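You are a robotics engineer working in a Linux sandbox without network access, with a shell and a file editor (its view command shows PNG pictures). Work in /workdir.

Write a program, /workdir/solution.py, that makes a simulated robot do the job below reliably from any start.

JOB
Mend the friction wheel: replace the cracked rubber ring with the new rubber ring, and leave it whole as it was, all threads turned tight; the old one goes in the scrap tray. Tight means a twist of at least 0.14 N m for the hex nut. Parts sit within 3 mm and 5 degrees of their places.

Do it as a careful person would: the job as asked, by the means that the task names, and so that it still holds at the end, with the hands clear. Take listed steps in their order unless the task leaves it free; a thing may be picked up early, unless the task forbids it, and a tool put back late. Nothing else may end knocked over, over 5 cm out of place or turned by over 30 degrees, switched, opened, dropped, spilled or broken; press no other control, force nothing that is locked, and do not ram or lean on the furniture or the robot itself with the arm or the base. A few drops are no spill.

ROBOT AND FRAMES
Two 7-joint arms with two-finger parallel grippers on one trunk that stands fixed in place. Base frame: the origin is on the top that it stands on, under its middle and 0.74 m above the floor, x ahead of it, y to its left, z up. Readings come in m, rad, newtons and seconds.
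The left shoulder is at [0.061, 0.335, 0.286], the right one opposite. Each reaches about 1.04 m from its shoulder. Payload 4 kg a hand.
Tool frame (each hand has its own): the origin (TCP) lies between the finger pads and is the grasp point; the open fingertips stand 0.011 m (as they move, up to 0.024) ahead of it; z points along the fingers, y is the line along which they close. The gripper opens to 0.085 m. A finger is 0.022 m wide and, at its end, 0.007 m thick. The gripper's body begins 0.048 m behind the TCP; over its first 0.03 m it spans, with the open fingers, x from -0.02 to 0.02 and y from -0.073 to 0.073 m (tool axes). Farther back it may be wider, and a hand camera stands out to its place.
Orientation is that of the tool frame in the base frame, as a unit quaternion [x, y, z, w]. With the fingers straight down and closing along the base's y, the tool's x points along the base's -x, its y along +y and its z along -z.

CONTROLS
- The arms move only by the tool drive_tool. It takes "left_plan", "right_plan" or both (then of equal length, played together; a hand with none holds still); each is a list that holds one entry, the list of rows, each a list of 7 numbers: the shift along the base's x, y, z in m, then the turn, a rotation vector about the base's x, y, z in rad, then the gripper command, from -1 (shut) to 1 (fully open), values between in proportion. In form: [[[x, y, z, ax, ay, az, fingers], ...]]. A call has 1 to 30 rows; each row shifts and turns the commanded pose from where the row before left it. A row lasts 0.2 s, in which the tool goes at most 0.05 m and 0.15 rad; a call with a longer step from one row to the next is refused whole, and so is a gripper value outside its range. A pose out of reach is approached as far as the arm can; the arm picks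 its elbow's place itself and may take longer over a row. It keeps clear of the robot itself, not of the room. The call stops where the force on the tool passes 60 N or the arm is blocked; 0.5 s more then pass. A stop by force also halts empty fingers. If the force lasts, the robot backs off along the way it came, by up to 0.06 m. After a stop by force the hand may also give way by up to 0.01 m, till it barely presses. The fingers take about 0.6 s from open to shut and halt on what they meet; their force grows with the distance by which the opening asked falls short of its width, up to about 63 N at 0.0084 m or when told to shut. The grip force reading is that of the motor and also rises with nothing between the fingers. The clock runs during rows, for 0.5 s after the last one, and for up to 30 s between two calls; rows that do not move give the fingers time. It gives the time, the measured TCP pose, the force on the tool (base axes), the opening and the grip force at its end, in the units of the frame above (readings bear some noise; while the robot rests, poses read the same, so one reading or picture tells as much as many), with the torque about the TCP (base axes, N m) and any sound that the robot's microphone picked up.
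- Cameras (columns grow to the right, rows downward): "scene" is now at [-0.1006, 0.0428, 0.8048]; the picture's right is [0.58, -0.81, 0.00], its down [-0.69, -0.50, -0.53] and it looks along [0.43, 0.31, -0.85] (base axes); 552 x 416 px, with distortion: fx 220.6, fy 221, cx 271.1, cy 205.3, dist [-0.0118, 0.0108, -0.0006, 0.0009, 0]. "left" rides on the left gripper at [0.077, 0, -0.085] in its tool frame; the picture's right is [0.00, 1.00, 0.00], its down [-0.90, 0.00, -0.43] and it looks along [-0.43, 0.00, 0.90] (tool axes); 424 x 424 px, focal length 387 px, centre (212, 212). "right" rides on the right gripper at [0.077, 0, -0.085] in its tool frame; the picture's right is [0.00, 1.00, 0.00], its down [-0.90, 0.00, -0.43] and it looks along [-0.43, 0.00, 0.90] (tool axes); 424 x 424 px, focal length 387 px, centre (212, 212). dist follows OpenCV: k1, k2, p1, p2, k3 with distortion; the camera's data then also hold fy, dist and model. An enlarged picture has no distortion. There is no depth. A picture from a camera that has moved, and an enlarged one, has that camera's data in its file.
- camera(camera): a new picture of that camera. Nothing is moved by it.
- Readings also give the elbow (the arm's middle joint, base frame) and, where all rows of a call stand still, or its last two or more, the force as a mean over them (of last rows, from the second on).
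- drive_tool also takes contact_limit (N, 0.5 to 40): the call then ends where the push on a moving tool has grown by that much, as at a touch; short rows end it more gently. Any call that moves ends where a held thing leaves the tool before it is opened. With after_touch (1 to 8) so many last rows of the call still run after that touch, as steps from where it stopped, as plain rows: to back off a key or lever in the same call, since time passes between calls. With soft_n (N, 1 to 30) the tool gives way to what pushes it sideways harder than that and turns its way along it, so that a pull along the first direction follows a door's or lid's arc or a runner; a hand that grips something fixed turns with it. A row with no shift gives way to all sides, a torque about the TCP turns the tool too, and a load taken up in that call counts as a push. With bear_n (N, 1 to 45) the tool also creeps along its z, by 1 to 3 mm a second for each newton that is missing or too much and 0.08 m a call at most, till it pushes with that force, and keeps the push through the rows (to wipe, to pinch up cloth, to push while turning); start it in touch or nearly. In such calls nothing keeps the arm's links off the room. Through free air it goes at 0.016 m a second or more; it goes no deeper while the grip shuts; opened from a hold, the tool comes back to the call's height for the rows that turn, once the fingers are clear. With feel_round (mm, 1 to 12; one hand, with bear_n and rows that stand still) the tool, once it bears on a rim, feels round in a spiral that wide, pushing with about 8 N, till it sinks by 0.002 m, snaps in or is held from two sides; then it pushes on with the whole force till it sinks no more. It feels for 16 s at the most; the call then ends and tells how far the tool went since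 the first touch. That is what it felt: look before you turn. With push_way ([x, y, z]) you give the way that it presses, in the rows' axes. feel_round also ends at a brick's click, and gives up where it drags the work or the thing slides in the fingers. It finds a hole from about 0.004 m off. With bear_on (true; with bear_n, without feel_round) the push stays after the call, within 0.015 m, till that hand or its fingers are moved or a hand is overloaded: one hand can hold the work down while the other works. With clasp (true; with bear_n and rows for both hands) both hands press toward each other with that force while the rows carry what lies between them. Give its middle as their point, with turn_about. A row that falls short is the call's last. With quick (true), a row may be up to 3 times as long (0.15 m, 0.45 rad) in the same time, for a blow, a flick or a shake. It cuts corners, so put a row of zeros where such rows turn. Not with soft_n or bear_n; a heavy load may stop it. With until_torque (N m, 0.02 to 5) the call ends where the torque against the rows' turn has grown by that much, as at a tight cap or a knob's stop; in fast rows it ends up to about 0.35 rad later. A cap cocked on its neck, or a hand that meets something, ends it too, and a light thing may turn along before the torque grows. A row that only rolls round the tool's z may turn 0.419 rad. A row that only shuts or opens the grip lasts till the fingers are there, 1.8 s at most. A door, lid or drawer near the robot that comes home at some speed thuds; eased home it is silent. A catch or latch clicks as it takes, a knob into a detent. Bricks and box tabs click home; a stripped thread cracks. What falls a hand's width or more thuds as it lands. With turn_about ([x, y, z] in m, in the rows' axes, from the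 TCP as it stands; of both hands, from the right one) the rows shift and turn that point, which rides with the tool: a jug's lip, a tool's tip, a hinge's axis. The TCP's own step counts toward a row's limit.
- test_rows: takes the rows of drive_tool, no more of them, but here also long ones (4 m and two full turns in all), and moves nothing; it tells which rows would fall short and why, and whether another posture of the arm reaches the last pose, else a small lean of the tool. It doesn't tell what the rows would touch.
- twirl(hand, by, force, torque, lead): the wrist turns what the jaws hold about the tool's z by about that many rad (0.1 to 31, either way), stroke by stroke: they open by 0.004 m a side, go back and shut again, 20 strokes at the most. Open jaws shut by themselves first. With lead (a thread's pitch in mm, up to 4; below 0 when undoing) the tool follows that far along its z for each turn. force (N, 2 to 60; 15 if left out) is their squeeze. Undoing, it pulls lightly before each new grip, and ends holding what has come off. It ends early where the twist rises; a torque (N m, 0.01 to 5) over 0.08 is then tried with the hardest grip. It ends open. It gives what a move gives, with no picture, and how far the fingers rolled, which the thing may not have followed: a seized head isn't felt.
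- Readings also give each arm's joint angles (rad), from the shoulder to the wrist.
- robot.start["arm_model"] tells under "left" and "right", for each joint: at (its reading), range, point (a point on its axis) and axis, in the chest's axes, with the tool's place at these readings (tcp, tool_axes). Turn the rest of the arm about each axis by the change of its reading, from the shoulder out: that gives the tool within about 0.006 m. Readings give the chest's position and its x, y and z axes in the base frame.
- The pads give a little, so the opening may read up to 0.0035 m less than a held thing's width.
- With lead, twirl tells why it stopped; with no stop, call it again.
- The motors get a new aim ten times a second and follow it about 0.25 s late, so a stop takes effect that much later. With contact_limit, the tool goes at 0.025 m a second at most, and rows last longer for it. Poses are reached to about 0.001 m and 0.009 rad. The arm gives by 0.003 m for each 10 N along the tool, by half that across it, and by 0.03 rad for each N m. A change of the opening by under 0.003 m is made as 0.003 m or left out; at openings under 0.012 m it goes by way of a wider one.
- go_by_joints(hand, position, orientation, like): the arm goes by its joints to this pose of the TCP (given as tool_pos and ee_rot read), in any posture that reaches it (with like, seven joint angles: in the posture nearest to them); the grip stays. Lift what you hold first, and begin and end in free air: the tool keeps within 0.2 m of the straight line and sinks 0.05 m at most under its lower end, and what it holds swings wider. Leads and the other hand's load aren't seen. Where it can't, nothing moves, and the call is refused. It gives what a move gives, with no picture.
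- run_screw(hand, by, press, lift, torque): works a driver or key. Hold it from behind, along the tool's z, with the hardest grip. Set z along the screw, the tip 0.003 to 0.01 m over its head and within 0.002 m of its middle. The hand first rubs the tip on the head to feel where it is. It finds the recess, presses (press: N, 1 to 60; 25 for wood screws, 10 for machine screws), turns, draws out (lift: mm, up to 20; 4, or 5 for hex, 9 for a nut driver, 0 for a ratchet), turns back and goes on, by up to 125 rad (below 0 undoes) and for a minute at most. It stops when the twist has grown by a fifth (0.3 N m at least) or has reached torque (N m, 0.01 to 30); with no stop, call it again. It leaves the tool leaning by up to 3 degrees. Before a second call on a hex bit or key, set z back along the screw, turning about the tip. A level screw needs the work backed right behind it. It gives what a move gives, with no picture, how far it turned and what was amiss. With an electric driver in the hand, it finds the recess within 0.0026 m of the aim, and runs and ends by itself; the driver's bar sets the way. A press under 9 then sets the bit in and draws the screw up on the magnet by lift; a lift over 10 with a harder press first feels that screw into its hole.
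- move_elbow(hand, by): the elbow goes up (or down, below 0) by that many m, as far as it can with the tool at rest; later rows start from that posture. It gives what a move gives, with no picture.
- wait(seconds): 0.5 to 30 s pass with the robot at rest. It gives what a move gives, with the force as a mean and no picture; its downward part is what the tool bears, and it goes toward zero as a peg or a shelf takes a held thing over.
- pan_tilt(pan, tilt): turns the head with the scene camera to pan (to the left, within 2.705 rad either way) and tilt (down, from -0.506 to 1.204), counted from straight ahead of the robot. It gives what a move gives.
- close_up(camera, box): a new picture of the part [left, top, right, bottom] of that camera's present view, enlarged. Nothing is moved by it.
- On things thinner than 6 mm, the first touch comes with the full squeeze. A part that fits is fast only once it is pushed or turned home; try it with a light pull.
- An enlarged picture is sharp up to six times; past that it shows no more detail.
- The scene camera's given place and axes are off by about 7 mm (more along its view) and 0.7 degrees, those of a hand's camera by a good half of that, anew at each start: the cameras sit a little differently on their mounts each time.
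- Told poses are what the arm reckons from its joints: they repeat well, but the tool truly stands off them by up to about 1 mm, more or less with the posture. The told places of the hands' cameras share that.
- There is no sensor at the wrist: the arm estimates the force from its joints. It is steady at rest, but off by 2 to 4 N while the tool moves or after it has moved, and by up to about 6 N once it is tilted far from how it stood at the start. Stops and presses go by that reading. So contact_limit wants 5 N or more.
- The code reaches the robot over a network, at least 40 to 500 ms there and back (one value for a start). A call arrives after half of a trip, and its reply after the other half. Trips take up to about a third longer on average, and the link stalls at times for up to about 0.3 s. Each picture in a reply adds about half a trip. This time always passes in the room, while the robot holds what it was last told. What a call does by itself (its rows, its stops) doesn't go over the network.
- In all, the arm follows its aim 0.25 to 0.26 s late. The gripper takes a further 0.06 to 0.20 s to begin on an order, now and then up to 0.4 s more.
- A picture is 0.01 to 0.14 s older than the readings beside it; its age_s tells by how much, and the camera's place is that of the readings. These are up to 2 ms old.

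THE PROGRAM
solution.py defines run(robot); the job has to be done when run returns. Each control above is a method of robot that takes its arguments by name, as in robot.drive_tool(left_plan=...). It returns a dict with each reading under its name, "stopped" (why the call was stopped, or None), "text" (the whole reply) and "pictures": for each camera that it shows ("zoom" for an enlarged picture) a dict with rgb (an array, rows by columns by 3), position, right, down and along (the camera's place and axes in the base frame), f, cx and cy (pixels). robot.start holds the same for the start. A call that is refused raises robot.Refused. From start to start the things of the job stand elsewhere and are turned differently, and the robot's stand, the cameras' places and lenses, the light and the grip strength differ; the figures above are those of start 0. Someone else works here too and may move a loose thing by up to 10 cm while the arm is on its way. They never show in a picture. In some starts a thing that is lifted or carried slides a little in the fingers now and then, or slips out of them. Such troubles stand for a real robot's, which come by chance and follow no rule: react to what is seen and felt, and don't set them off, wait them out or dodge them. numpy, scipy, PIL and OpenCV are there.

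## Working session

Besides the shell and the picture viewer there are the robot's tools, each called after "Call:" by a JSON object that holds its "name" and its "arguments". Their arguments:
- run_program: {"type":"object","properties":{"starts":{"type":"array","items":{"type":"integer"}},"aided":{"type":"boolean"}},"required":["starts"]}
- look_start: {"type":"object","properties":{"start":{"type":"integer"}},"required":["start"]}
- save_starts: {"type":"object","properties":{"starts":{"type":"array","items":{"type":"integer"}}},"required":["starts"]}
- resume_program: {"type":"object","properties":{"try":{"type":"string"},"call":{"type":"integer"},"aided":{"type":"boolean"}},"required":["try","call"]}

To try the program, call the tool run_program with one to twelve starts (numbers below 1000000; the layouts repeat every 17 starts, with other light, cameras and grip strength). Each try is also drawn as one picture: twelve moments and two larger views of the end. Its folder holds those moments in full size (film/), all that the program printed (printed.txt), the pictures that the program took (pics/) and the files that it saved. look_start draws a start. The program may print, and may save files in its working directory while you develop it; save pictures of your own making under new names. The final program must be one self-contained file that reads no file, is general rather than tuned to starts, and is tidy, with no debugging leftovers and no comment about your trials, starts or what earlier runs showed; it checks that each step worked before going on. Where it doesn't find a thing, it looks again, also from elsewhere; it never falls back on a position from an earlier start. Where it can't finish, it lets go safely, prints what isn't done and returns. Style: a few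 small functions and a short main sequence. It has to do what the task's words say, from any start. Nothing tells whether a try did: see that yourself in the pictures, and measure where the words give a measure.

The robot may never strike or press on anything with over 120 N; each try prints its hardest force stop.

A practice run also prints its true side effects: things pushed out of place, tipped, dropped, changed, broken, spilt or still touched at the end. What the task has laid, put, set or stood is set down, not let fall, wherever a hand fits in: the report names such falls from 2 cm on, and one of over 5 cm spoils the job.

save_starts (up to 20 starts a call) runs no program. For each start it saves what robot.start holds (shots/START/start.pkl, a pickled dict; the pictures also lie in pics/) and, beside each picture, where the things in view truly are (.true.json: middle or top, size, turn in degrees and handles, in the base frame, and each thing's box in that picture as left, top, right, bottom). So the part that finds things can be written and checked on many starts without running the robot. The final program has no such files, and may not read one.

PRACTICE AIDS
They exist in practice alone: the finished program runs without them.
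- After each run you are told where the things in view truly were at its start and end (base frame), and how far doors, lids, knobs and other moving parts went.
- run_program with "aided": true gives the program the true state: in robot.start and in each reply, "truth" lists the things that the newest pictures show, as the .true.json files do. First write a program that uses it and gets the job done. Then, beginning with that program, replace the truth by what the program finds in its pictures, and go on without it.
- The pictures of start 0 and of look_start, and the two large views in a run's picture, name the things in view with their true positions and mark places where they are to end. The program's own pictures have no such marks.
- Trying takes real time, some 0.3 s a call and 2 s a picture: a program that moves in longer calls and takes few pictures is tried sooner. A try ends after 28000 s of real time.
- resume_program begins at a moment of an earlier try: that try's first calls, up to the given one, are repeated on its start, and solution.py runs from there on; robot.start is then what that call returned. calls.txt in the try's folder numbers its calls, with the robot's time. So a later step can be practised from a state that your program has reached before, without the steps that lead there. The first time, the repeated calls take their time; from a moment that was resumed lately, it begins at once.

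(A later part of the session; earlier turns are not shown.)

View /tmp/m.png

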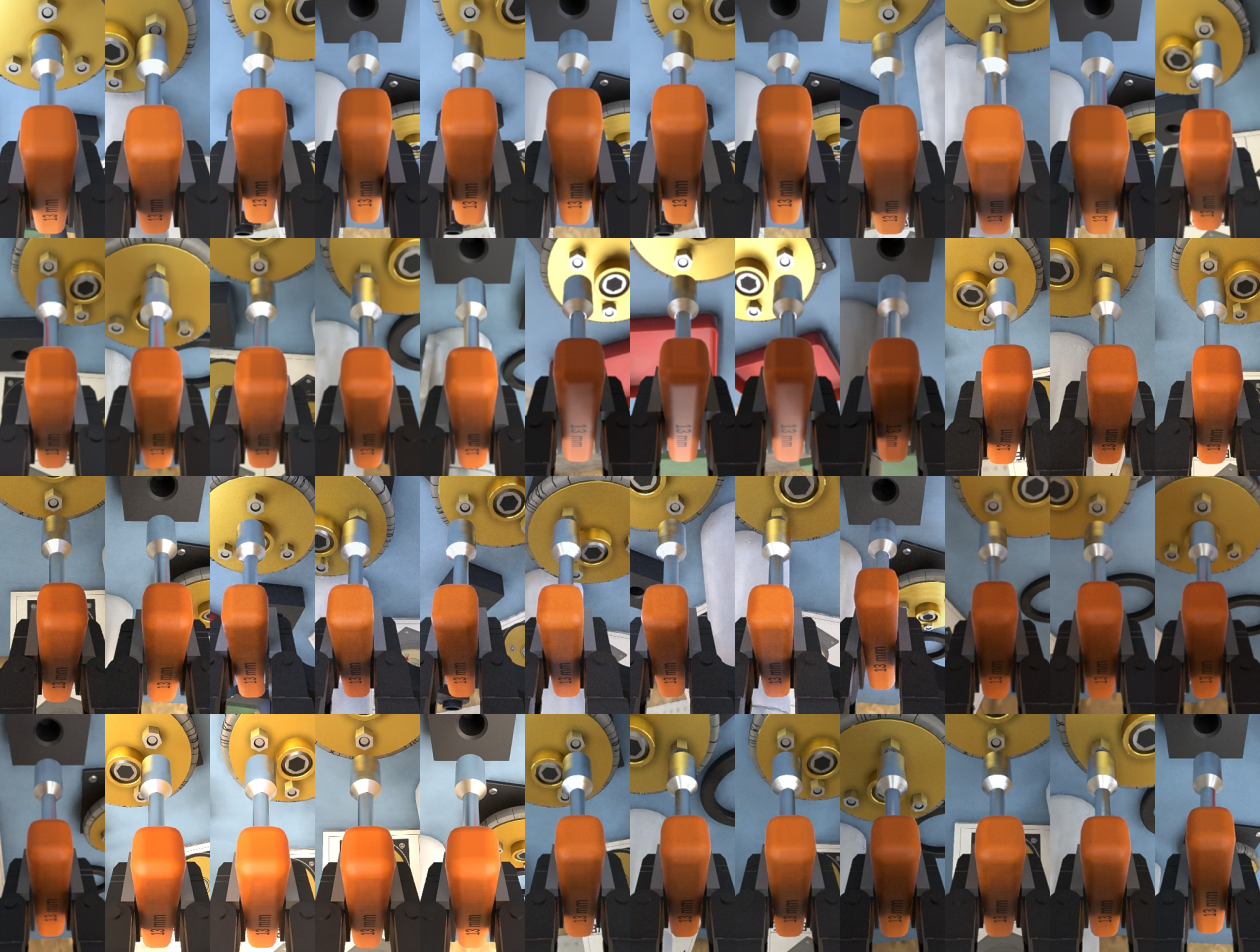

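```bash
cd /workdir; wc -l main.py main_v9.py; sed -n 1,330p main.py
```

```text
  1268 main.py
  1257 main_v9.py
  2525 total
"""Replace the cracked rubber ring of the friction wheel with the new one.

The arm beside the wheel breaks the nuts loose with the wrench. The other arm, which has
room to stand upright, takes the wheel apart, changes the ring and puts it together again.
"""
import math
from collections import namedtuple
from contextlib import suppress
from itertools import product

import cv2
import numpy as np
from scipy.optimize import least_squares
from scipy.spatial.transform import Rotation as Rot

D = math.radians
UP = np.array([0.0, 0.0, 1.0])
TRIES = 14

# The robot: tool-frame points, the hand as balls (x, y, z, radius), and the room to leave round its posts.
OPEN = 0.085
FINGERTIPS, WRIST = np.array([0, 0, 0.0245]), np.array([0, 0, -0.31])
BALLS = np.array([(x, side * y, z, r) for x, y, z, r in (
    (-0.007, 0.017, 0.018, 0.005), (0.007, 0.017, 0.018, 0.005), (0, 0.04, -0.025, 0.02), (0, 0.05, -0.07, 0.025),
    (0, 0.01, -0.15, 0.035), (0, 0.01, -0.24, 0.04), (0.075, 0.025, -0.095, 0.025)) for side in (-1, 1)])
POSTS = (((0.0, 0.0), 0.16), ((0.06, 0.33), 0.14), ((0.06, -0.33), 0.14))
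HOLD, PRESS = {}, dict(bear_n=8, push_way=[0, 0, -1])

# The wheel: heights of the seats, and the thread.
RING_SEAT, PLATE_SEAT, NUT_SEAT, THREAD_START, NUT_TOP = 0.033, 0.047, 0.05, 0.0575, 0.06
STUD_CIRCLE, STROKE_RISE = 0.035, 0.00125 / 6


class Trouble(Exception):
    """A step did not work."""


class Stopped(Trouble):
    """An arm did not get to the end of a move."""


class Failure(Exception):
    """A step did not work, however often it was tried."""


class Seized(Failure):
    """A nut is too tight for the fingers."""


def wrap(angle, period=2 * math.pi):
    return (angle + period / 2) % period - period / 2


def at(xy, z):
    return np.array([xy[0], xy[1], z], float)


def ray(angle):
    return np.stack([np.cos(angle), np.sin(angle)], -1)


def bearing(v):
    return math.atan2(v[1], v[0])


def gap(a, b):
    return math.hypot(a[0] - b[0], a[1] - b[1])


def spokes(count, first=0.0):
    return first + np.arange(count) * 2 * math.pi / count


def easiest(options):
    """Tuples in the order of their first item, a cost; those that cannot be done are left out."""
    return sorted((option for option in options if option[0] < math.inf), key=lambda option: option[0])


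def attitude(yaw, lean):
    """Fingers down, the camera's side facing `yaw`, the hand leaning that way by `lean`."""
    return Rot.from_euler('ZYX', [yaw, lean, math.pi])


# ---------------------------------------------------------------- what the things look like

# A material: weights on log(red, green, blue) that make it stand out by about 1, and its hue (red/green, green/blue).
BRASS, STEEL, RED = np.array([(0, 2, -2, 0.15, 0.9), (5, 0, -5, 0, 0), (2, -2, 0, 0.9, 0)])
GREY, BLACK, SHINY_BRASS = np.array([(3, 0, -3, 0, 0), (-0.6, -0.6, -0.6, 0, 0), (0, 2.8, -2, 0.15, 0.9)])
ORANGES = np.array([(2, -2, 0, 0.65, 0.75), (0, 2, -2, 0.65, 0.75)])
# Weights that turn a step in those logs into steps in brightness and in hue.
CHANGE = np.array([(0.4, 4, 0), (0.4, -4, 3), (0.4, 0, -3)])

# An outline. grain: the step of a search; period: the turn after which it looks the same, 0 if round;
# clear: the contrast at which it counts as seen; anywhere: it is told from any background, not only the usual one.
Shape = namedtuple('Shape', 'grain period radius height edges clear anywhere', defaults=[0.5, False])
# How a thing is taken: `wall` from its axis and `rise` over its foot, by the tool's point `pad`.
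# In a tight spot one of the `shifts` along the pads helps. The hand then pitches by `pitch` to stand it up.
# A negative lean is the same grasp with the hand turned over.
Grasp = namedtuple('Grasp', 'turns leans wall rise pad opening squeeze width shifts pitch', defaults=[[0], 0])
# A way in which a fallen thing may lie. whole: its outline tells enough to take it straight to its place.
Lie = namedtuple('Lie', 'shape grasp pitches whole')


def rim(tint, radius, foot, top, count, centre=(0, 0)):
    """Edge points (x, y, normal, foot, top, tint) of a round wall; a negative radius is a hole."""
    return [[*(centre + radius * n), *n, foot, top, *tint] for n in ray(spokes(count))]


def flats(tint, sides, foot, top, centre=(0, 0)):
    """Edge points of a prism; a side is its distance from the axis, its width and its number of points."""
    return [[*(centre + depth * n + width * s * np.array([-n[1], n[0]])), *n, foot, top, *tint]
            for n, (depth, width, count) in zip(ray(spokes(len(sides))), sides) for s in np.linspace(-0.35, 0.35, count)]


def holes(radius, foot, top):
    return [e for centre in STUD_CIRCLE * ray(spokes(3)) for e in rim(BRASS, -radius, foot, top, 10, centre)]


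def ring_shape(tint):
    return Shape(0.006, 0, 0.063, 0.014, np.array(rim(tint, 0.063, 0.002, 0.012, 24) + rim(tint, -0.046, 0.002, 0.012, 24)))


DISC = Shape(0.008, 0, 0.07, 0.066, np.array(rim(SHINY_BRASS, 0.056, 0.048, 0.05, 24)), 0.6)
WHEEL = Shape(0.004, D(120), 0.07, 0.066, np.array(
    rim(BRASS, 0.056, 0.048, 0.05, 36) + rim(BRASS, -0.0115, 0.062, 0.062, 12) + holes(0.0073, NUT_TOP, NUT_TOP)))
PLATE = Shape(0.003, D(120), 0.056, 0.017, np.array(rim(BRASS, 0.056, 0.001, 0.003, 36) + holes(0.0048, 0, 0.003)))
NUT = Shape(0.0015, D(60), 0.008, 0.01, np.array(
    flats(STEEL, [(0.0065, 0.0075, 3)] * 6, 0.01, 0.01) + rim(BLACK, 0.004, 0.01, 0.01, 6)))
NEW_RING, OLD_RING, SCRAP_RING = ring_shape(BLACK), ring_shape(GREY), ring_shape(-RED)
TRAY = Shape(0.012, D(90), 0.115, 0.03, np.array(flats(RED, [(0.085, 0.17, 5)] * 4, 0.004, 0.03)))
STAND = Shape(0.005, D(90), 0.05, 0.038, np.array(flats(BLACK, [(0.035, 0.07, 5)] * 4, 0, 0.038)))
WRENCH = Shape(0.006, D(180), 0.047, 0.102, np.array(
    [e for tint in ORANGES for e in flats(tint, [(0.045, 0.01, 2), (0.008, 0.1, 5)] * 2, 0.087, 0.101)]), 0.62)
WRENCH_REST = 0.006

NUT_GRASP = Grasp([D(30)], [0, D(12), D(20)], 0, 0.002, FINGERTIPS, 0.024, 0.009, 0.013)
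PLATE_GRASP = Grasp(spokes(6), [0, D(12)], 0, 0.005, FINGERTIPS, 0.045, 0.02, 0.0327)
RING_GRASP = Grasp([D(90), D(-90)], [0, D(10), D(20)], 0.0545, 0.005, FINGERTIPS, 0.033, 0.008, 0.0182)
WRENCH_GRASP = Grasp(spokes(2), [D(25)], 0, 0.091, np.zeros(3), 0.04, 0, 0.0156)

TILTED_RING = Shape(0.006, 0, 0.063, 0.014, np.array(
    rim(GREY, 0.063, 0.002, 0.012, 32) + rim(GREY, -0.046, 0.002, 0.012, 12)), 0.64, True)
TILTED_PLATE = Shape(0.005, 0, 0.056, 0.017, np.array(
    rim(BRASS, 0.056, 0.001, 0.003, 32) + rim(BRASS, -0.0115, 0.017, 0.017, 4)), 0.64, True)
STANDING_NUT = Shape(0.0014, D(60), 0.008, 0.01, np.array(
    flats(STEEL, [(0.0065, 0.006, 3)] * 6, 0.01, 0.01) + rim(STEEL, -0.004, 0.01, 0.01, 12)), 0.64, True)
LYING_NUT = Shape(0.0014, D(180), 0.008, 0.007, np.array(
    flats(STEEL, [(0.005, 0.006, 4), (0.00375, 0.009, 5)] * 2, 0.0065, 0.0065)), 0.64, True)
SHANK = (flats(STEEL, [(0, 0, 0), (0.004, 0.06, 4)] * 2, 0, 0, (0.055, 0))
         + flats(STEEL, [(0, 0, 0), (0.01, 0.02, 2), (0.012, 0.014, 2), (0.01, 0.02, 2)], 0, 0, (0.012, 0)))
LYING_WRENCH = Shape(0.004, D(360), 0.1, 0.01, np.array(
    flats(ORANGES[0], [(0.008, 0.1, 6), (0.045, 0.01, 2)] * 2, -0.005, 0.005, (0.094, 0)) + SHANK), 0.56, True)
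PROPPED_WRENCH = Shape(0.004, D(360), 0.1, 0.01, np.array(
    rim(ORANGES[0], 0.008, -0.043, 0.043, 14, (0.094, 0)) + SHANK), 0.5, True)
RING_LIES = [Lie(TILTED_RING, RING_GRASP, np.arange(0.05, 0.9, 0.15), True)]
PLATE_LIES = [Lie(TILTED_PLATE, PLATE_GRASP, np.arange(0.05, 0.9, 0.15), False)]
LOOSE_NUT_GRASP = NUT_GRASP._replace(shifts=[0, -0.008])
NUDGE = LOOSE_NUT_GRASP._replace(turns=spokes(12), leans=[0], rise=0.0065, opening=0)
NUT_LIES = [Lie(STANDING_NUT, LOOSE_NUT_GRASP, [0], False),
            Lie(LYING_NUT, LOOSE_NUT_GRASP._replace(turns=spokes(2), rise=-0.005, squeeze=0.006, pitch=D(55)), [0], False)]
SHANK_GRASP = Grasp([0], np.radians([20, 35, -35]), 0.048, -0.0075, FINGERTIPS, 0.025, 0, 0.008, [0], D(90))
PROP_GRASP = Grasp([0], np.radians([65, 45, 25, -65, -45, -25]), 0.091, 0.012, np.zeros(3), 0.04, 0, 0.0156, [0], D(90))
WRENCH_LIES = [Lie(WRENCH._replace(clear=0.64, anywhere=True), WRENCH_GRASP, [0], False),
               Lie(LYING_WRENCH, SHANK_GRASP, np.arange(-0.8, 0.5, 0.2), False),
               Lie(PROPPED_WRENCH, PROP_GRASP, np.arange(-0.55, -0.1, 0.14), False)]


# ---------------------------------------------------------------- seeing

class View:
    """A picture with its camera. A hand's camera is corrected by its mount, and its fingers are blanked out."""

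    def __init__(self, picture, hand=None):
        self.picture, self.hand = picture, hand
        self.image = cv2.GaussianBlur(np.log(picture['rgb'].astype(np.float32) + 12), (0, 0), 0.8)
        self.aim(hand.mount if hand else np.zeros(6))
        for side in (-1, 1) if hand else ():
            inner = hand.read('gripper_width') / 2 - 0.002
            finger = [(x, side * y, z) for x in (-0.015, 0.015)
                      for y, z in ((inner, 0.026), (inner + 0.014, 0.026), (inner, -0.035), (0.075, -0.035))]
            self.hide(hand.read('tool_pos') + Rot.from_quat(hand.read('ee_rot')).apply(finger))

    def hide(self, corners):
        cv2.fillConvexPoly(self.image, cv2.convexHull(self.project(corners).astype(np.int32)), (math.nan,) * 3)

    def aim(self, mount):
        told = np.array([self.picture[k] for k in ('right', 'down', 'along')])
        self.mount = mount
        self.position = self.picture['position'] + mount[:3] @ told
        self.axes = Rot.from_rotvec(mount[3:]).as_matrix() @ told

    def project(self, points):
        p, (right, down, along) = self.picture, np.tensordot(self.axes, points - self.position, (1, -1))
        along = np.maximum(along, 1e-3)
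        return np.stack([p['f'] * right / along + (p['cx'] - 0.5), p.get('fy', p['f']) * down / along + (p['cy'] - 0.5)], -1)

    def colours(self, points):
        """Log colours at a table of points; NaN where they are out of sight."""
        return cv2.remap(self.image, self.project(points).astype(np.float32), None, cv2.INTER_LINEAR,
                         borderValue=(math.nan,) * 3)


def outline(view, shape, pose):
    """The shape's silhouette at pose (x, y, z, angle, pitch): points and their normals."""
    edges, turn = shape.edges, Rot.from_euler('ZY', pose[3:])
    normals = turn.apply(np.c_[edges[:, 2:4], np.zeros(len(edges))])
    foot, top = (pose[:3] + turn.apply(edges[:, [0, 1, k]]) for k in (4, 5))
    facing = np.sum(normals * (view.position - top), axis=1, keepdims=True) > 0
    return np.where(facing, foot, top), normals


def standout(shape, inside, outside):
    """How much the colours inside the shape's edges stand out from those outside."""
    if shape.anywhere:
        return np.linalg.norm((inside - outside) @ CHANGE, axis=-1)
    return np.sum((inside - outside) * shape.edges[:, 6:9], axis=-1)


def contrast(view, shape, pose, shifts):
    """How well the outline shows, from 0 to 1, at each shift from the pose."""
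    points, normals = outline(view, shape, pose)
    inside, outside = (view.colours(points + side * shape.grain * normals + shifts[:, None]) for side in (-1, 1))
    steps = standout(shape, inside, outside)
    if shape.anywhere:
        hues = shape.edges[:, 9:]
        uneven = standout(shape, inside, np.roll(inside, 1, axis=1))
        off_hue = np.linalg.norm(np.diff(inside) + hues, axis=-1) / (0.4 + 0.4 * np.linalg.norm(hues, axis=1))
        steps /= (steps + 3 * uneven + 0.15) * (1 + off_hue ** 4)
    else:
        steps = np.tanh(steps)
    return np.nansum(steps, axis=1) / np.maximum(np.isfinite(steps).sum(axis=1), 0.6 * len(normals))


def trace(view, shape, pose, span):
    """Where the picture's edges lie within `span` of the outline: pixels, and normals weighted by contrast."""
    points, normals = outline(view, shape, pose)
    offsets = np.linspace(-span, span, 25)
    colours = view.colours(points + offsets[:, None, None] * normals)
    profiles = standout(shape, colours[0], colours).T
    profiles[np.isnan(profiles).any(axis=1)] = 0
    rises = np.maximum(np.gradient(profiles, axis=1), 0)
    peaks = np.maximum(rises - 0.5 * rises.max(axis=1, keepdims=True), 0) + 1e-9
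    found = points + normals * (peaks @ offsets / peaks.sum(axis=1))[:, None]
    along = view.project(found + 0.001 * np.cross(normals, UP)) - view.project(found)
    weights = np.tanh(rises.sum(axis=1)) / (np.linalg.norm(along, axis=1) + 1e-9)
    return view.project(found), along[:, ::-1] * (1, -1) * weights[:, None]


def fit(views, shape, pose, play=(0.02, 0.02, 0, 1, 0), mount_play=(0,) * 6):
    """The pose, and within `mount_play` the camera's mount, that lay the outline best on the edges."""
    start, scale = np.r_[pose, views[0].mount], np.r_[play, mount_play]
    free, best = scale > 0, start.copy()

    def misses(change):
        best[free] = start[free] + change * scale[free]
        found = [change]
        for view, (pixels, normals) in zip(views, traces):
            view.aim(best[5:].copy())
            found.append(np.sum((view.project(outline(view, shape, best[:5])[0]) - pixels) * normals, axis=1))
        return np.concatenate(found)

    change, pixel = np.zeros(free.sum()), np.linalg.norm(views[0].position - pose[:3]) / views[0].picture['f']
    for span in (1.5, 0.9, 0.5):
        traces = [trace(view, shape, best[:5], max(span * shape.grain, 3 * pixel)) for view in views]
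        change = least_squares(misses, change, loss='soft_l1', f_scale=0.7).x
        misses(change)
    return best[:5]


def scan(views, shape, pose, reach, taken=(), heights=(0,), pitches=(0,)):
    """(contrast, pose) of the best match within `reach` of a pose and off the `taken` cylinders."""
    steps = np.arange(-reach, reach + 1e-6, shape.grain)
    shifts = np.stack(np.meshgrid(steps, steps, heights), -1).reshape(-1, 3)
    centres = pose[:3] + shifts
    pixels = views[0].project(centres + UP * shape.height) / views[0].image.shape[1::-1]
    wanted = (np.abs(pixels - 0.5) < 0.7).all(axis=1) & (np.abs(centres[:, 0] - 0.18) < 0.24)
    for *spot, radius, _ in taken:
        wanted &= np.linalg.norm(centres[:, :2] - spot, axis=1) > radius
    shifts, best = shifts[wanted], (0, pose)
    for pitch in pitches:
        count = max(1, round(shape.period / D(10) if shape.period else 25 * abs(pitch)))
        for turn in wrap(np.arange(count) / count, 1) * (shape.period or D(360)):
            for some in np.array_split(shifts, len(shifts) // 20000 + 1) if len(shifts) else ():
                turned = pose + (0, 0, 0, turn, pitch)
                scores = contrast(views[0], shape, turned, some)
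                likely = np.argsort(-scores)[:1 + len(some) // 20]
                scores = np.mean([scores[likely], *(contrast(view, shape, turned, some[likely]) for view in views[1:])], axis=0)
                if scores.max() > best[0]:
                    best = scores.max(), turned + (*some[likely[scores.argmax()]], 0, 0)
    return best


def locate(view, shape, pose, reach, taken=()):
    """The pose of a shape that lies level within `reach` of the given pose; None if it does not show."""
    score, pose = scan([view], shape, pose, reach, taken)
    return fit([view], shape, pose) if score > shape.clear else None


def match(views, lie, point, reach, taken):
    """(contrast to spare, pose, lie) of a thing that may lie at any height and slope within `reach` of a point."""
    heights = np.arange(0, 0.075, min(4 * lie.shape.grain, 0.012))
    pose = scan(views, lie.shape, np.r_[point[:2], 0, 0, 0], reach, taken, heights, lie.pitches)[1]
    pose = fit(views, lie.shape, pose, (0.02, 0.02, 0.02, 1, 0.3 * (len(lie.pitches) > 1)))
    score = (pose[2] > -0.012) * np.mean([contrast(view, lie.shape, pose, np.zeros((1, 3))) for view in views])
    return score - lie.shape.clear, pose, lie


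def locate_fallen(views, lies, point, reach, taken):
    """The best match among the ways in which a thing may lie."""
    for view, (*spot, radius, top) in product(views, taken):
        view.hide(np.c_[spot + radius * ray(spokes(12)), np.full(12, top)])
    return max((match(views, lie, point, reach, taken) for lie in lies), key=lambda found: found[0])


def bare_table(views):
    """Points of the blue top, each with its distance from anything else."""
    cells = np.stack(np.meshgrid(np.arange(0, 0.48, 0.01), np.arange(-0.8, 0.8, 0.01), [0.0]), -1)[:, :, 0]
    warmths = [view.colours(cells) @ (1, 0, -1) for view in views]
    blue = np.any([warmth < np.nanpercentile(warmth, 20) + 0.2 for warmth in warmths], axis=0).astype(np.uint8)
    room = 0.01 * cv2.distanceTransform(np.pad(blue, 1), cv2.DIST_L2, 5)[1:-1, 1:-1]
    return cells[::2, ::2].reshape(-1, 3), room[::2, ::2].ravel()


# ---------------------------------------------------------------- moving

class Stance(namedtuple('Stance', 'point yaw lean tip', defaults=[FINGERTIPS])):
    """A pose of a hand: its tool-frame point `tip` lies at `point`."""

    def of(self, local):
        return self.point + attitude(self.yaw, self.lean).apply(local - self.tip)
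```

```bash
cd /workdir; sed -n 330,780p main.py
```

```text
        return self.point + attitude(self.yaw, self.lean).apply(local - self.tip)

    def by(self, tip):
        return self._replace(point=self.of(tip), tip=tip)

    def raised(self, height):
        return self._replace(point=self.point + UP * height)

    def retreat(self):
        """Legs that draw the open fingers away: upward, or first back along themselves if they lie low."""
        if abs(self.lean) < D(40):
            return [self.by(FINGERTIPS).raised(0.05)._asdict()]
        back = Stance(self.of(FINGERTIPS - UP * 0.05), self.yaw, self.lean)
        return [back._asdict(), back.raised(0.07)._replace(lean=0)._asdict()]

    def trial(self, swing):
        """Legs that show whether an arm can work from here."""
        return [self._asdict(), dict(yaw=self.yaw + swing), *(self.retreat() if abs(self.lean) >= D(40) else [])]


def route(a, b, shoulder):
    """Waypoints from a to b, bent round the trunk and the arms' bases, and widely round the arm's own shoulder."""
    points = np.linspace(a[:2], b[:2], 2 + int(gap(a, b) / 0.08))
    for post, widest in (*POSTS, (shoulder, 0.27)):
        for p in points[1:-1]:
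            room = min(widest, *(gap(end, post) + 0.4 * gap(end, p) for end in (a, b)))
            if gap(p, post) < room:
                p[0] = post[0] + math.sqrt(room ** 2 - (p[1] - post[1]) ** 2)
    return points


class Hand:
    """An arm. A leg of its moves is a dict with any of a Stance's fields and the fingers' width."""

    def __init__(self, robot, side):
        self.robot, self.side, self.state = robot, side, robot.start
        self.sign = 1 if side == 'left' else -1
        self.shoulder = np.array([0.061, 0.335 * self.sign, 0.286])
        self.tip, self.width, self.mount = FINGERTIPS, OPEN, np.zeros(6)
        self.wheel = self.home = self.held = self.grip = self.aimed = None
        self.yaw = self.ahead(self.read('tool_pos')) - self.sign * self.read('joint angles')[6]
        self.sync()

    def read(self, name):
        return np.array(self.state[f'{self.side}_{name}'])

    def ahead(self, point):
        return bearing(point - self.shoulder)

    def sync(self):
        """Plan on from the measured pose."""
        self.pos, self.rot = self.read('tool_pos'), Rot.from_quat(self.read('ee_rot'))
        yaw, self.lean, _ = self.rot.as_euler('ZYX')
        self.yaw += wrap(yaw - self.yaw)

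    @property
    def point(self):
        return self.pos + self.rot.apply(self.tip)

    @property
    def stance(self):
        return Stance(self.point, self.yaw, self.lean, self.tip)

    def look(self):
        return View(self.robot.camera(camera=self.side)['pictures'][self.side], self)

    def rows(self, legs, step, turn):
        pos, rot, yaw, lean, width, tip, rows = self.pos, self.rot, self.yaw, self.lean, self.width, self.tip, []
        for leg in legs:
            tip, width = leg.get('tip', tip), leg.get('width', width)
            now = np.array([*(pos + rot.apply(tip)), yaw, lean])
            yaw, lean = leg.get('yaw', yaw), leg.get('lean', lean)
            goal = np.array([*leg.get('point', now[:3]), yaw, lean])
            sweep = math.hypot(*(goal - now)[3:])
            way = np.linalg.norm((goal - now)[:3]) + sweep * np.linalg.norm(tip)
            for q in np.linspace(now, goal, 1 + max(1, math.ceil(max(sweep / turn, way / step))))[1:]:
                r = attitude(*q[3:])
                p = q[:3] - r.apply(tip)
                rows.append([*(p - pos).tolist(), *(r * rot.inv()).as_rotvec().tolist(), min(2 * width / OPEN - 1, 1)])
                pos, rot = p, r
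        return rows, (pos, rot, yaw, lean, width, tip)

    def can(self, *legs):
        try:
            reply = self.robot.test_rows(**{self.side + '_plan': [self.rows(legs, 0.6, 1.3)[0]]})
        except self.robot.Refused:
            return False
        return 'fall short' not in reply['text']

    def go(self, *legs, step=0.035, turn=0.13, **options):
        """Drive the legs; True if a touch ended them."""
        rows, goal = self.rows(legs, step, turn)
        for i in range(0, len(rows), 30):
            try:
                self.state = self.robot.drive_tool(**{self.side + '_plan': [rows[i:i + 30]]}, **options)
            except self.robot.Refused as refusal:
                raise Stopped(f'the {self.side} arm refused: {refusal}')
            stopped = self.state['stopped'] or ('out of reach' in self.state['text'] and 'out of reach')
            if stopped:
                break
        self.pos, self.rot, self.yaw, self.lean, self.width, self.tip = goal
        if stopped:
            self.sync()
            if 'as much as was asked' not in self.state['text'] and 'feel_round' not in options:
                raise Stopped(f'the {self.side} arm stopped: {stopped}')
        return bool(stopped)

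    def lower(self, stance, slack=0.0):
        """Come straight down to a stance, or `slack` past it, until something is touched; the height left."""
        self.tip = stance.tip
        for _ in range(2):
            self.sync()
            above = stance.raised(self.point[2] - stance.point[2])
            touched = self.go(above._asdict(), HOLD, stance.raised(-slack)._asdict(), HOLD, step=0.005, contact_limit=7)
            self.sync()
            left = self.point[2] - stance.point[2]
            if not touched or left < 0.002:
                break
            self.go(dict(point=self.point + UP * 0.003))
        return left

    def feel_round(self, stance, radius):
        """Bear down and search round for a way in; the height left to the stance."""
        self.go(HOLD, HOLD, feel_round=radius, **PRESS)
        self.sync()
        return self.point[2] - stance.point[2]

    def lift(self, height, limit=20):
        """Rise gently; True if nothing held the hand back."""
        self.sync()
        start = self.point
        self.go(dict(point=start + UP * height), HOLD, step=min(height / 3, 0.005), contact_limit=limit)
        self.sync()
        return self.point[2] - start[2] > 0.55 * height

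    def comes_free(self):
        """Pull lightly at what the fingers hold, and go back if it stays."""
        self.sync()
        stance = self.stance
        free = self.lift(0.006, limit=7) or self.lift(0.006, limit=7)
        if not free:
            self.go(stance._asdict())
        return free

    def let_go(self, width):
        self.sync()
        self.held, self.tip = None, FINGERTIPS
        with suppress(Trouble):
            self.go(dict(width=width), HOLD, HOLD, *self.stance.retreat(), HOLD, step=0.015)

    def holds(self):
        """Something keeps the fingers from closing as far as they were told to."""
        return self.read('gripper_width') > self.width + 0.002

    def grips(self, grasp):
        return self.holds() and abs(self.read('gripper_width') - grasp.width) < 0.004

    def straighten(self, stance):
        """Go to a stance by the joints, with the elbow over the line from shoulder to hand, unless the arm stands so."""
        pos, rot = stance.of(np.zeros(3)), attitude(stance.yaw, stance.lean)
        ahead = self.ahead(pos)
        like = [-self.sign * ahead, 0.4, 0, 1.6, 0, 1.2, -self.sign * (stance.yaw - ahead)]
        if gap(pos, self.pos) > 0.01 or np.abs(self.read('joint angles') - like)[[0, 2]].max() > 0.7:
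            try:
                self.state = self.robot.go_by_joints(hand=self.side, position=pos.tolist(),
                                                     orientation=rot.as_quat().tolist(), like=like)
                self.yaw = stance.yaw
            except self.robot.Refused as refusal:
                print('The arm stays as it is:', refusal)
            self.sync()


# ---------------------------------------------------------------- the things

# Where a thing can lie, the angles it may have there, how far the hand has to turn there, and how it slopes.
Place = namedtuple('Place', 'point angles swing slope', defaults=[0, (0, 0)])


class Part:
    """A thing with its last known pose and, if it belongs in the wheel, its seat.

    It is `lost` when that pose is in doubt, and has a `lie` when it has been found after that.
    """

    def __init__(self, name, shape, grasp=None, lies=(), rest=0.0):
        self.name, self.shape, self.usual_grasp, self.lies, self.rest = name, shape, grasp, lies, rest
        self.pose = self.seat = self.lie = None
        self.seated = self.lost = False

    @property
    def grasp(self):
        return self.lie.grasp if self.lie else self.usual_grasp

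    def settle(self, pose, lie=None):
        self.pose, self.lie, self.seated, self.lost = pose, lie, False, False
        if lie and self.seat and (gap(pose, self.seat.point) < 0.002 + 0.1 * self.shape.radius
                                  and pose[2] < self.seat.point[2] + 0.006):
            self.sit()

    def sit(self):
        self.pose, self.lie, self.seated = np.r_[self.seat.point, self.seat.angles[0], 0], None, True

    def place(self):
        if self.seated:
            return self.seat
        count = {0: 12, D(60): 6}.get((self.lie or self).shape.period, 1)
        return Place(self.pose[:3], spokes(count, self.pose[3]), 0, self.pose[4] * ray(self.pose[3]))

    def out_of_reach(self):
        raise Trouble(f'no arm can move the {self.name}')

    def loosen(self, hand, stance):
        """Get the seated part ready to be taken; the stance to take it from."""
        return stance

    def detach(self, hand, stance):
        """Free the gripped part from its seat."""

    def attach(self, hand, left):
        """Bring the held part home, from `left` over its seat; False if it does not go on."""
        return left < 0.002 or left < 0.02 and hand.feel_round(hand.aimed, 4) < 0.002


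class Wrench(Part):
    def out_of_reach(self):
        """Where there is no room to stand it up, it is first shifted just as it lies, by the middle of its shank."""
        if not self.grasp.pitch:
            super().out_of_reach()
        middle = self.pose[:3] + Rot.from_euler('ZY', self.pose[3:]).apply((SHANK_GRASP.wall, 0, 0))
        grasp = SHANK_GRASP._replace(turns=[D(180)], leans=[D(22), D(-22)], wall=0, rise=middle[2] + SHANK_GRASP.rise, pitch=0)
        self.settle(np.r_[middle[:2], 0, self.pose[3], 0], self.lie._replace(grasp=grasp))


class Nut(Part):
    """Turned by the fingertips, a sixth of a turn at a stroke, so that they stay clear of the hub.

    Its seat is the start of the thread; `lowest` is what the fingers feel of its top when it is run down.
    """

    lowest = None

    def strokes(self, hand, stance, way, count=1, squeeze=NUT_GRASP.squeeze, sweep=D(60)):
        """Let go, turn back, grip and turn on, `count` times; way is 1 to undo and -1 to do up."""
        start = stance._replace(yaw=stance.yaw - D(30) * (1 + way))
        stroke = [dict(width=NUT_GRASP.opening), start._asdict(), HOLD, dict(width=squeeze),
                  dict(point=start.point + UP * way * STROKE_RISE, yaw=start.yaw + way * sweep), HOLD]
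        for done in range(0, count, 3):
            hand.go(stroke[0])
            hand.sync()
            hand.go(*(stroke * min(3, count - done))[1:], turn=0.36, quick=True)
            if hand.read('gripper_width') < NUT_GRASP.width - 0.002:
                raise Trouble(f'the {self.name} is not between the fingers')

    def feel_top(self, hand, stance):
        """Touch the top with shut fingers, and end with them open round the nut."""
        hand.go(dict(width=NUT_GRASP.opening), stance.raised(0.024)._asdict(), dict(width=0), HOLD)
        top = hand.lower(stance)
        hand.go(stance.raised(0.024)._asdict(), dict(width=NUT_GRASP.opening), HOLD)
        if hand.lower(stance) > 0.003:
            raise Trouble(f'the fingers do not get round the {self.name}')
        return top

    def feel_axis(self, hand, stance):
        """Each grip draws the hand onto the stud's axis along the line of closing; two of them fix it."""
        lines = ray(stance.yaw + np.array([D(90), D(30)]))
        levels = []
        for line in lines:
            hand.go(dict(yaw=hand.yaw + wrap(bearing(line) - D(90) - hand.yaw)), HOLD, dict(width=NUT_GRASP.squeeze), HOLD)
            if not hand.grips(NUT_GRASP):
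                raise Trouble(f'the grip on the {self.name} failed')
            levels.append(line @ (hand.read('tool_pos') + Rot.from_quat(hand.read('ee_rot')).apply(stance.tip))[:2])
            hand.go(dict(width=NUT_GRASP.opening))
        self.seat.point[:2] = np.linalg.solve(lines, levels)

    def spin(self, hand, stance, way, height):
        """Run it that way along the stud, to `height` strokes over its lowest; the low stance that it is turned from."""
        top = -math.inf
        for _ in range(8):
            low = stance._replace(point=at(self.seat.point, NUT_SEAT))
            before, top = top, self.feel_top(hand, low)
            if self.lowest is None:
                self.feel_axis(hand, low)
                self.lowest, low = top, stance._replace(point=at(self.seat.point, NUT_SEAT))
            count = way * round(height - (top - self.lowest) / STROKE_RISE)
            tight = abs(top - before) < 0.001 and top < self.lowest + 0.003
            if tight and way > 0:
                raise Seized(f'the {self.name} is still tight')
            if tight or count <= 3:
                return low
            self.strokes(hand, low, way, count)
        raise Failure(f'the {self.name} does not turn')

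    def loosen(self, hand, stance):
        return self.spin(hand, stance, 1, 30).raised(THREAD_START - NUT_SEAT)

    def detach(self, hand, stance):
        for _ in range(16):
            if hand.comes_free():
                return
            self.strokes(hand, stance, 1)
        raise Trouble(f'the {self.name} does not come off')

    def attach(self, hand, left):
        for feel in (False, True) if left < 0.003 else ():
            if feel:
                hand.lower(hand.aimed, slack=0.004)
                hand.feel_round(hand.aimed, 3)
            hand.go(HOLD, dict(yaw=hand.aimed.yaw - D(60)), HOLD, bear_n=5, push_way=[0, 0, -1])
            if not hand.comes_free():
                return True
        return False

    def tighten(self, hand, stance):
        """Run it down until it wedges the fingers apart, then finish with a hard grip."""
        low = self.spin(hand, stance, -1, 2)
        for _ in range(12):
            self.strokes(hand, low, -1, sweep=D(30))
            if hand.read('gripper_width') < NUT_GRASP.width + 0.0008:
                hand.go(dict(yaw=low.yaw - D(60)), HOLD)
            if hand.read('gripper_width') >= NUT_GRASP.width + 0.0008:
                return self.strokes(hand, low, -1, squeeze=0)
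        raise Trouble(f'the {self.name} does not get tight')


class Bench:
    """What is known of the table, and the two arms that work on it."""

    def __init__(self, robot):
        self.robot, self.hands = robot, (Hand(robot, 'left'), Hand(robot, 'right'))
        self.wheel, self.tray, self.stand = Part('wheel', DISC), Part('scrap tray', TRAY), Part('wrench stand', STAND)
        self.wrench = Wrench('wrench', WRENCH, WRENCH_GRASP, WRENCH_LIES, WRENCH_REST)
        self.plate = Part('side plate', PLATE, PLATE_GRASP, PLATE_LIES)
        self.old_ring = Part('cracked ring', OLD_RING, RING_GRASP, RING_LIES)
        self.new_ring = Part('new ring', NEW_RING, RING_GRASP, RING_LIES)
        self.nuts = [Nut(f'{nth} nut', NUT, NUT_GRASP, NUT_LIES) for nth in ('first', 'second', 'third')]
        self.parts = [self.wheel, self.tray, self.stand, self.wrench, self.plate, self.old_ring, self.new_ring, *self.nuts]
        self.near = self.far = self.busy = self.table = None
        self.snags = []

    # ------------------------------------------------------------ getting about

    def obstacles(self, without=None):
        """Upright cylinders (x, y, radius, top) for the things that lie about."""
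        return np.array([(*p.pose[:2], p.shape.radius, p.pose[2] + p.shape.height) for p in self.parts
                         if p.pose is not None and not p.seated and p not in (without, *(h.held for h in self.hands))]
                        + [(0, 0, 0, 0)])

    def strain(self, hand, stance, swing=0):
        """How awkward a stance is, for the arm and for the things round the hand."""
        things = np.array([thing for thing in self.obstacles() if gap(thing, stance.point) > 0.6 * thing[2]])
        total = abs(stance.lean) / D(10)
        for pose in (stance, stance._replace(yaw=stance.yaw + swing)):
            wrist, balls = pose.of(WRIST), pose.of(BALLS[:, :3])
            twist = abs(pose.yaw - hand.ahead(wrist))
            if not 0.25 < np.linalg.norm(wrist - hand.shoulder) < 0.73 or twist > D(160) or (balls[4:, 2] < BALLS[4:, 3]).any():
                return math.inf
            aside = np.linalg.norm(balls[:, None, :2] - things[:, :2], axis=2) - things[:, 2]
            room = np.hypot(np.maximum(aside, 0), np.maximum(balls[:, 2:] - things[:, 3], 0)) - BALLS[:, 3:]
            excess = (*(0.015 - room.min(axis=0)) / 0.004, (0.32 - gap(wrist, hand.shoulder)) / 0.03,
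                      (np.abs(balls[:, 0] - 0.19).max() - 0.18) / 0.03, (twist - D(100)) / D(30),
                      *[(0.17 - gap(p, other.shoulder)) / 0.02 for p in (wrist, *balls[-2:]) for other in self.hands])
            total += sum(max(e, 0) for e in excess) / 2
        return total

    def way(self, hand, start, goal, spread=0.06):
        """Legs that rise over the things on the way, cross over and end above or at the goal."""
        points, things = route(start.point, goal.point, hand.shoulder), self.obstacles()
        fine = np.concatenate([np.linspace(a, b, 5) for a, b in zip(points, points[1:])])
        aside = np.linalg.norm(fine[:, None] - things[:, :2], axis=2).min(axis=0) - things[:, 2]
        height = np.select([aside < spread, aside < 0.15], [things[:, 3] + 0.025, things[:, 3] - 0.03], 0.03).max()
        legs = [dict(tip=goal.tip, point=at(start.point, max(height, start.point[2])))]
        for share, xy in zip(np.linspace(0, 1, len(points))[1:], points[1:]):
            z, yaw, lean = (a + share * (b - a) for a, b in zip((start.point[2], *start[1:3]), (goal.point[2], *goal[1:3])))
            legs.append(dict(point=at(xy, max(z, height)), yaw=yaw, lean=lean))
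        return legs

    def stances(self, hand, places, turn=0.0, lean=0.0, tip=FINGERTIPS):
        """(strain, stance, place) for each way the hand can stand at the places, the easiest first."""
        options = []
        for rank, place in enumerate(places):
            for angle in place.angles:
                yaw = angle + turn + place.swing / 2
                along, across = ray(yaw + spokes(4)[:2]) @ place.slope
                middle = Stance(place.point - UP * math.sin(across) * tip[1], yaw, lean + along, tip)
                ahead = hand.ahead(middle.of(WRIST))
                stance = middle._replace(yaw=ahead + wrap(middle.yaw - ahead) - place.swing / 2)
                cost = self.strain(hand, stance, place.swing) + abs(across) / D(8) + 0.1 * (rank + abs(wrap(yaw - ahead)))
                options.append((cost, stance, place))
        return easiest(options)

    def visit(self, hand, options, spread=0.06):
        """Go above the first of the options that the arm can reach; its stance, or None."""
        hand.sync()
        for _, stance, place in options[:12]:
            legs = self.way(hand, hand.stance.by(stance.tip), stance, spread)
            if hand.can(*legs, *stance.trial(place.swing)):
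                hand.go(*legs, HOLD)
                return stance
        return None

    def park(self, hand):
        hand.sync()
        hand.tip = FINGERTIPS
        if gap(hand.point, hand.home.point) > 0.01 or hand.point[2] > 0.2:
            with suppress(Stopped):
                hand.go(*self.way(hand, hand.stance, hand.home), dict(width=OPEN), HOLD)
            hand.straighten(hand.home)

    def use(self, hand):
        """Only one arm is out over the table at a time."""
        if self.busy not in (None, hand):
            self.park(self.busy)
        self.busy = hand
        return hand

    # ------------------------------------------------------------ finding things

    def scene(self):
        return View(self.robot.camera(camera='scene')['pictures']['scene'])

    def taken(self, part):
        """Cylinders (x, y, radius, top) within the things that could be mistaken for a part."""
        twins = [p for p in self.parts if p is not part and p.pose is not None and p.lies and p.lies is part.lies]
        cylinders = [(*p.pose[:2], 0.007 + 0.3 * p.shape.radius, p.pose[2] + p.shape.height) for p in twins]
        if part is self.stand:
            cylinders.append((*self.wheel.pose[:2], 0.11, WHEEL.height))
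        if part in self.nuts:
            base_screws = self.wheel.pose[:2] + 0.0707 * ray(spokes(12, self.wheel.pose[3] + D(15)))
            cylinders += [(*self.wheel.pose[:2], 0.011, WHEEL.height), *((*xy, 0.005, 0.007) for xy in base_screws)]
        return cylinders

    def sight(self, part, view, reach=0.13):
        """Look for a part round where it last was, or all over the table; True if it shows."""
        guess, reach = (part.pose, reach) if part.pose is not None else (np.array([0.18, 0, part.rest, 0, 0]), 0.8)
        for z in dict.fromkeys((min(guess[2], part.rest), part.rest)):
            pose = locate(view, part.shape, np.r_[guess[:2], z, guess[3], 0], reach, self.taken(part))
            if pose is not None:
                part.settle(pose)
                return True
        return False

    def look_at(self, hand, point, yaws, distance):
        """A view of a point from the easiest stance; None if the arm gets to none."""
        place = Place(point, yaws)
        options = [(strain, stance.by(FINGERTIPS), place) for lean in (0, D(15), D(25))
                   for strain, stance, _ in self.stances(self.use(hand), [place], lean=lean, tip=UP * distance)]
        try:
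            return hand.look() if self.visit(hand, easiest(options)) else None
        except Trouble as trouble:
            print('No view from there:', trouble)
            return self.park(hand)
```

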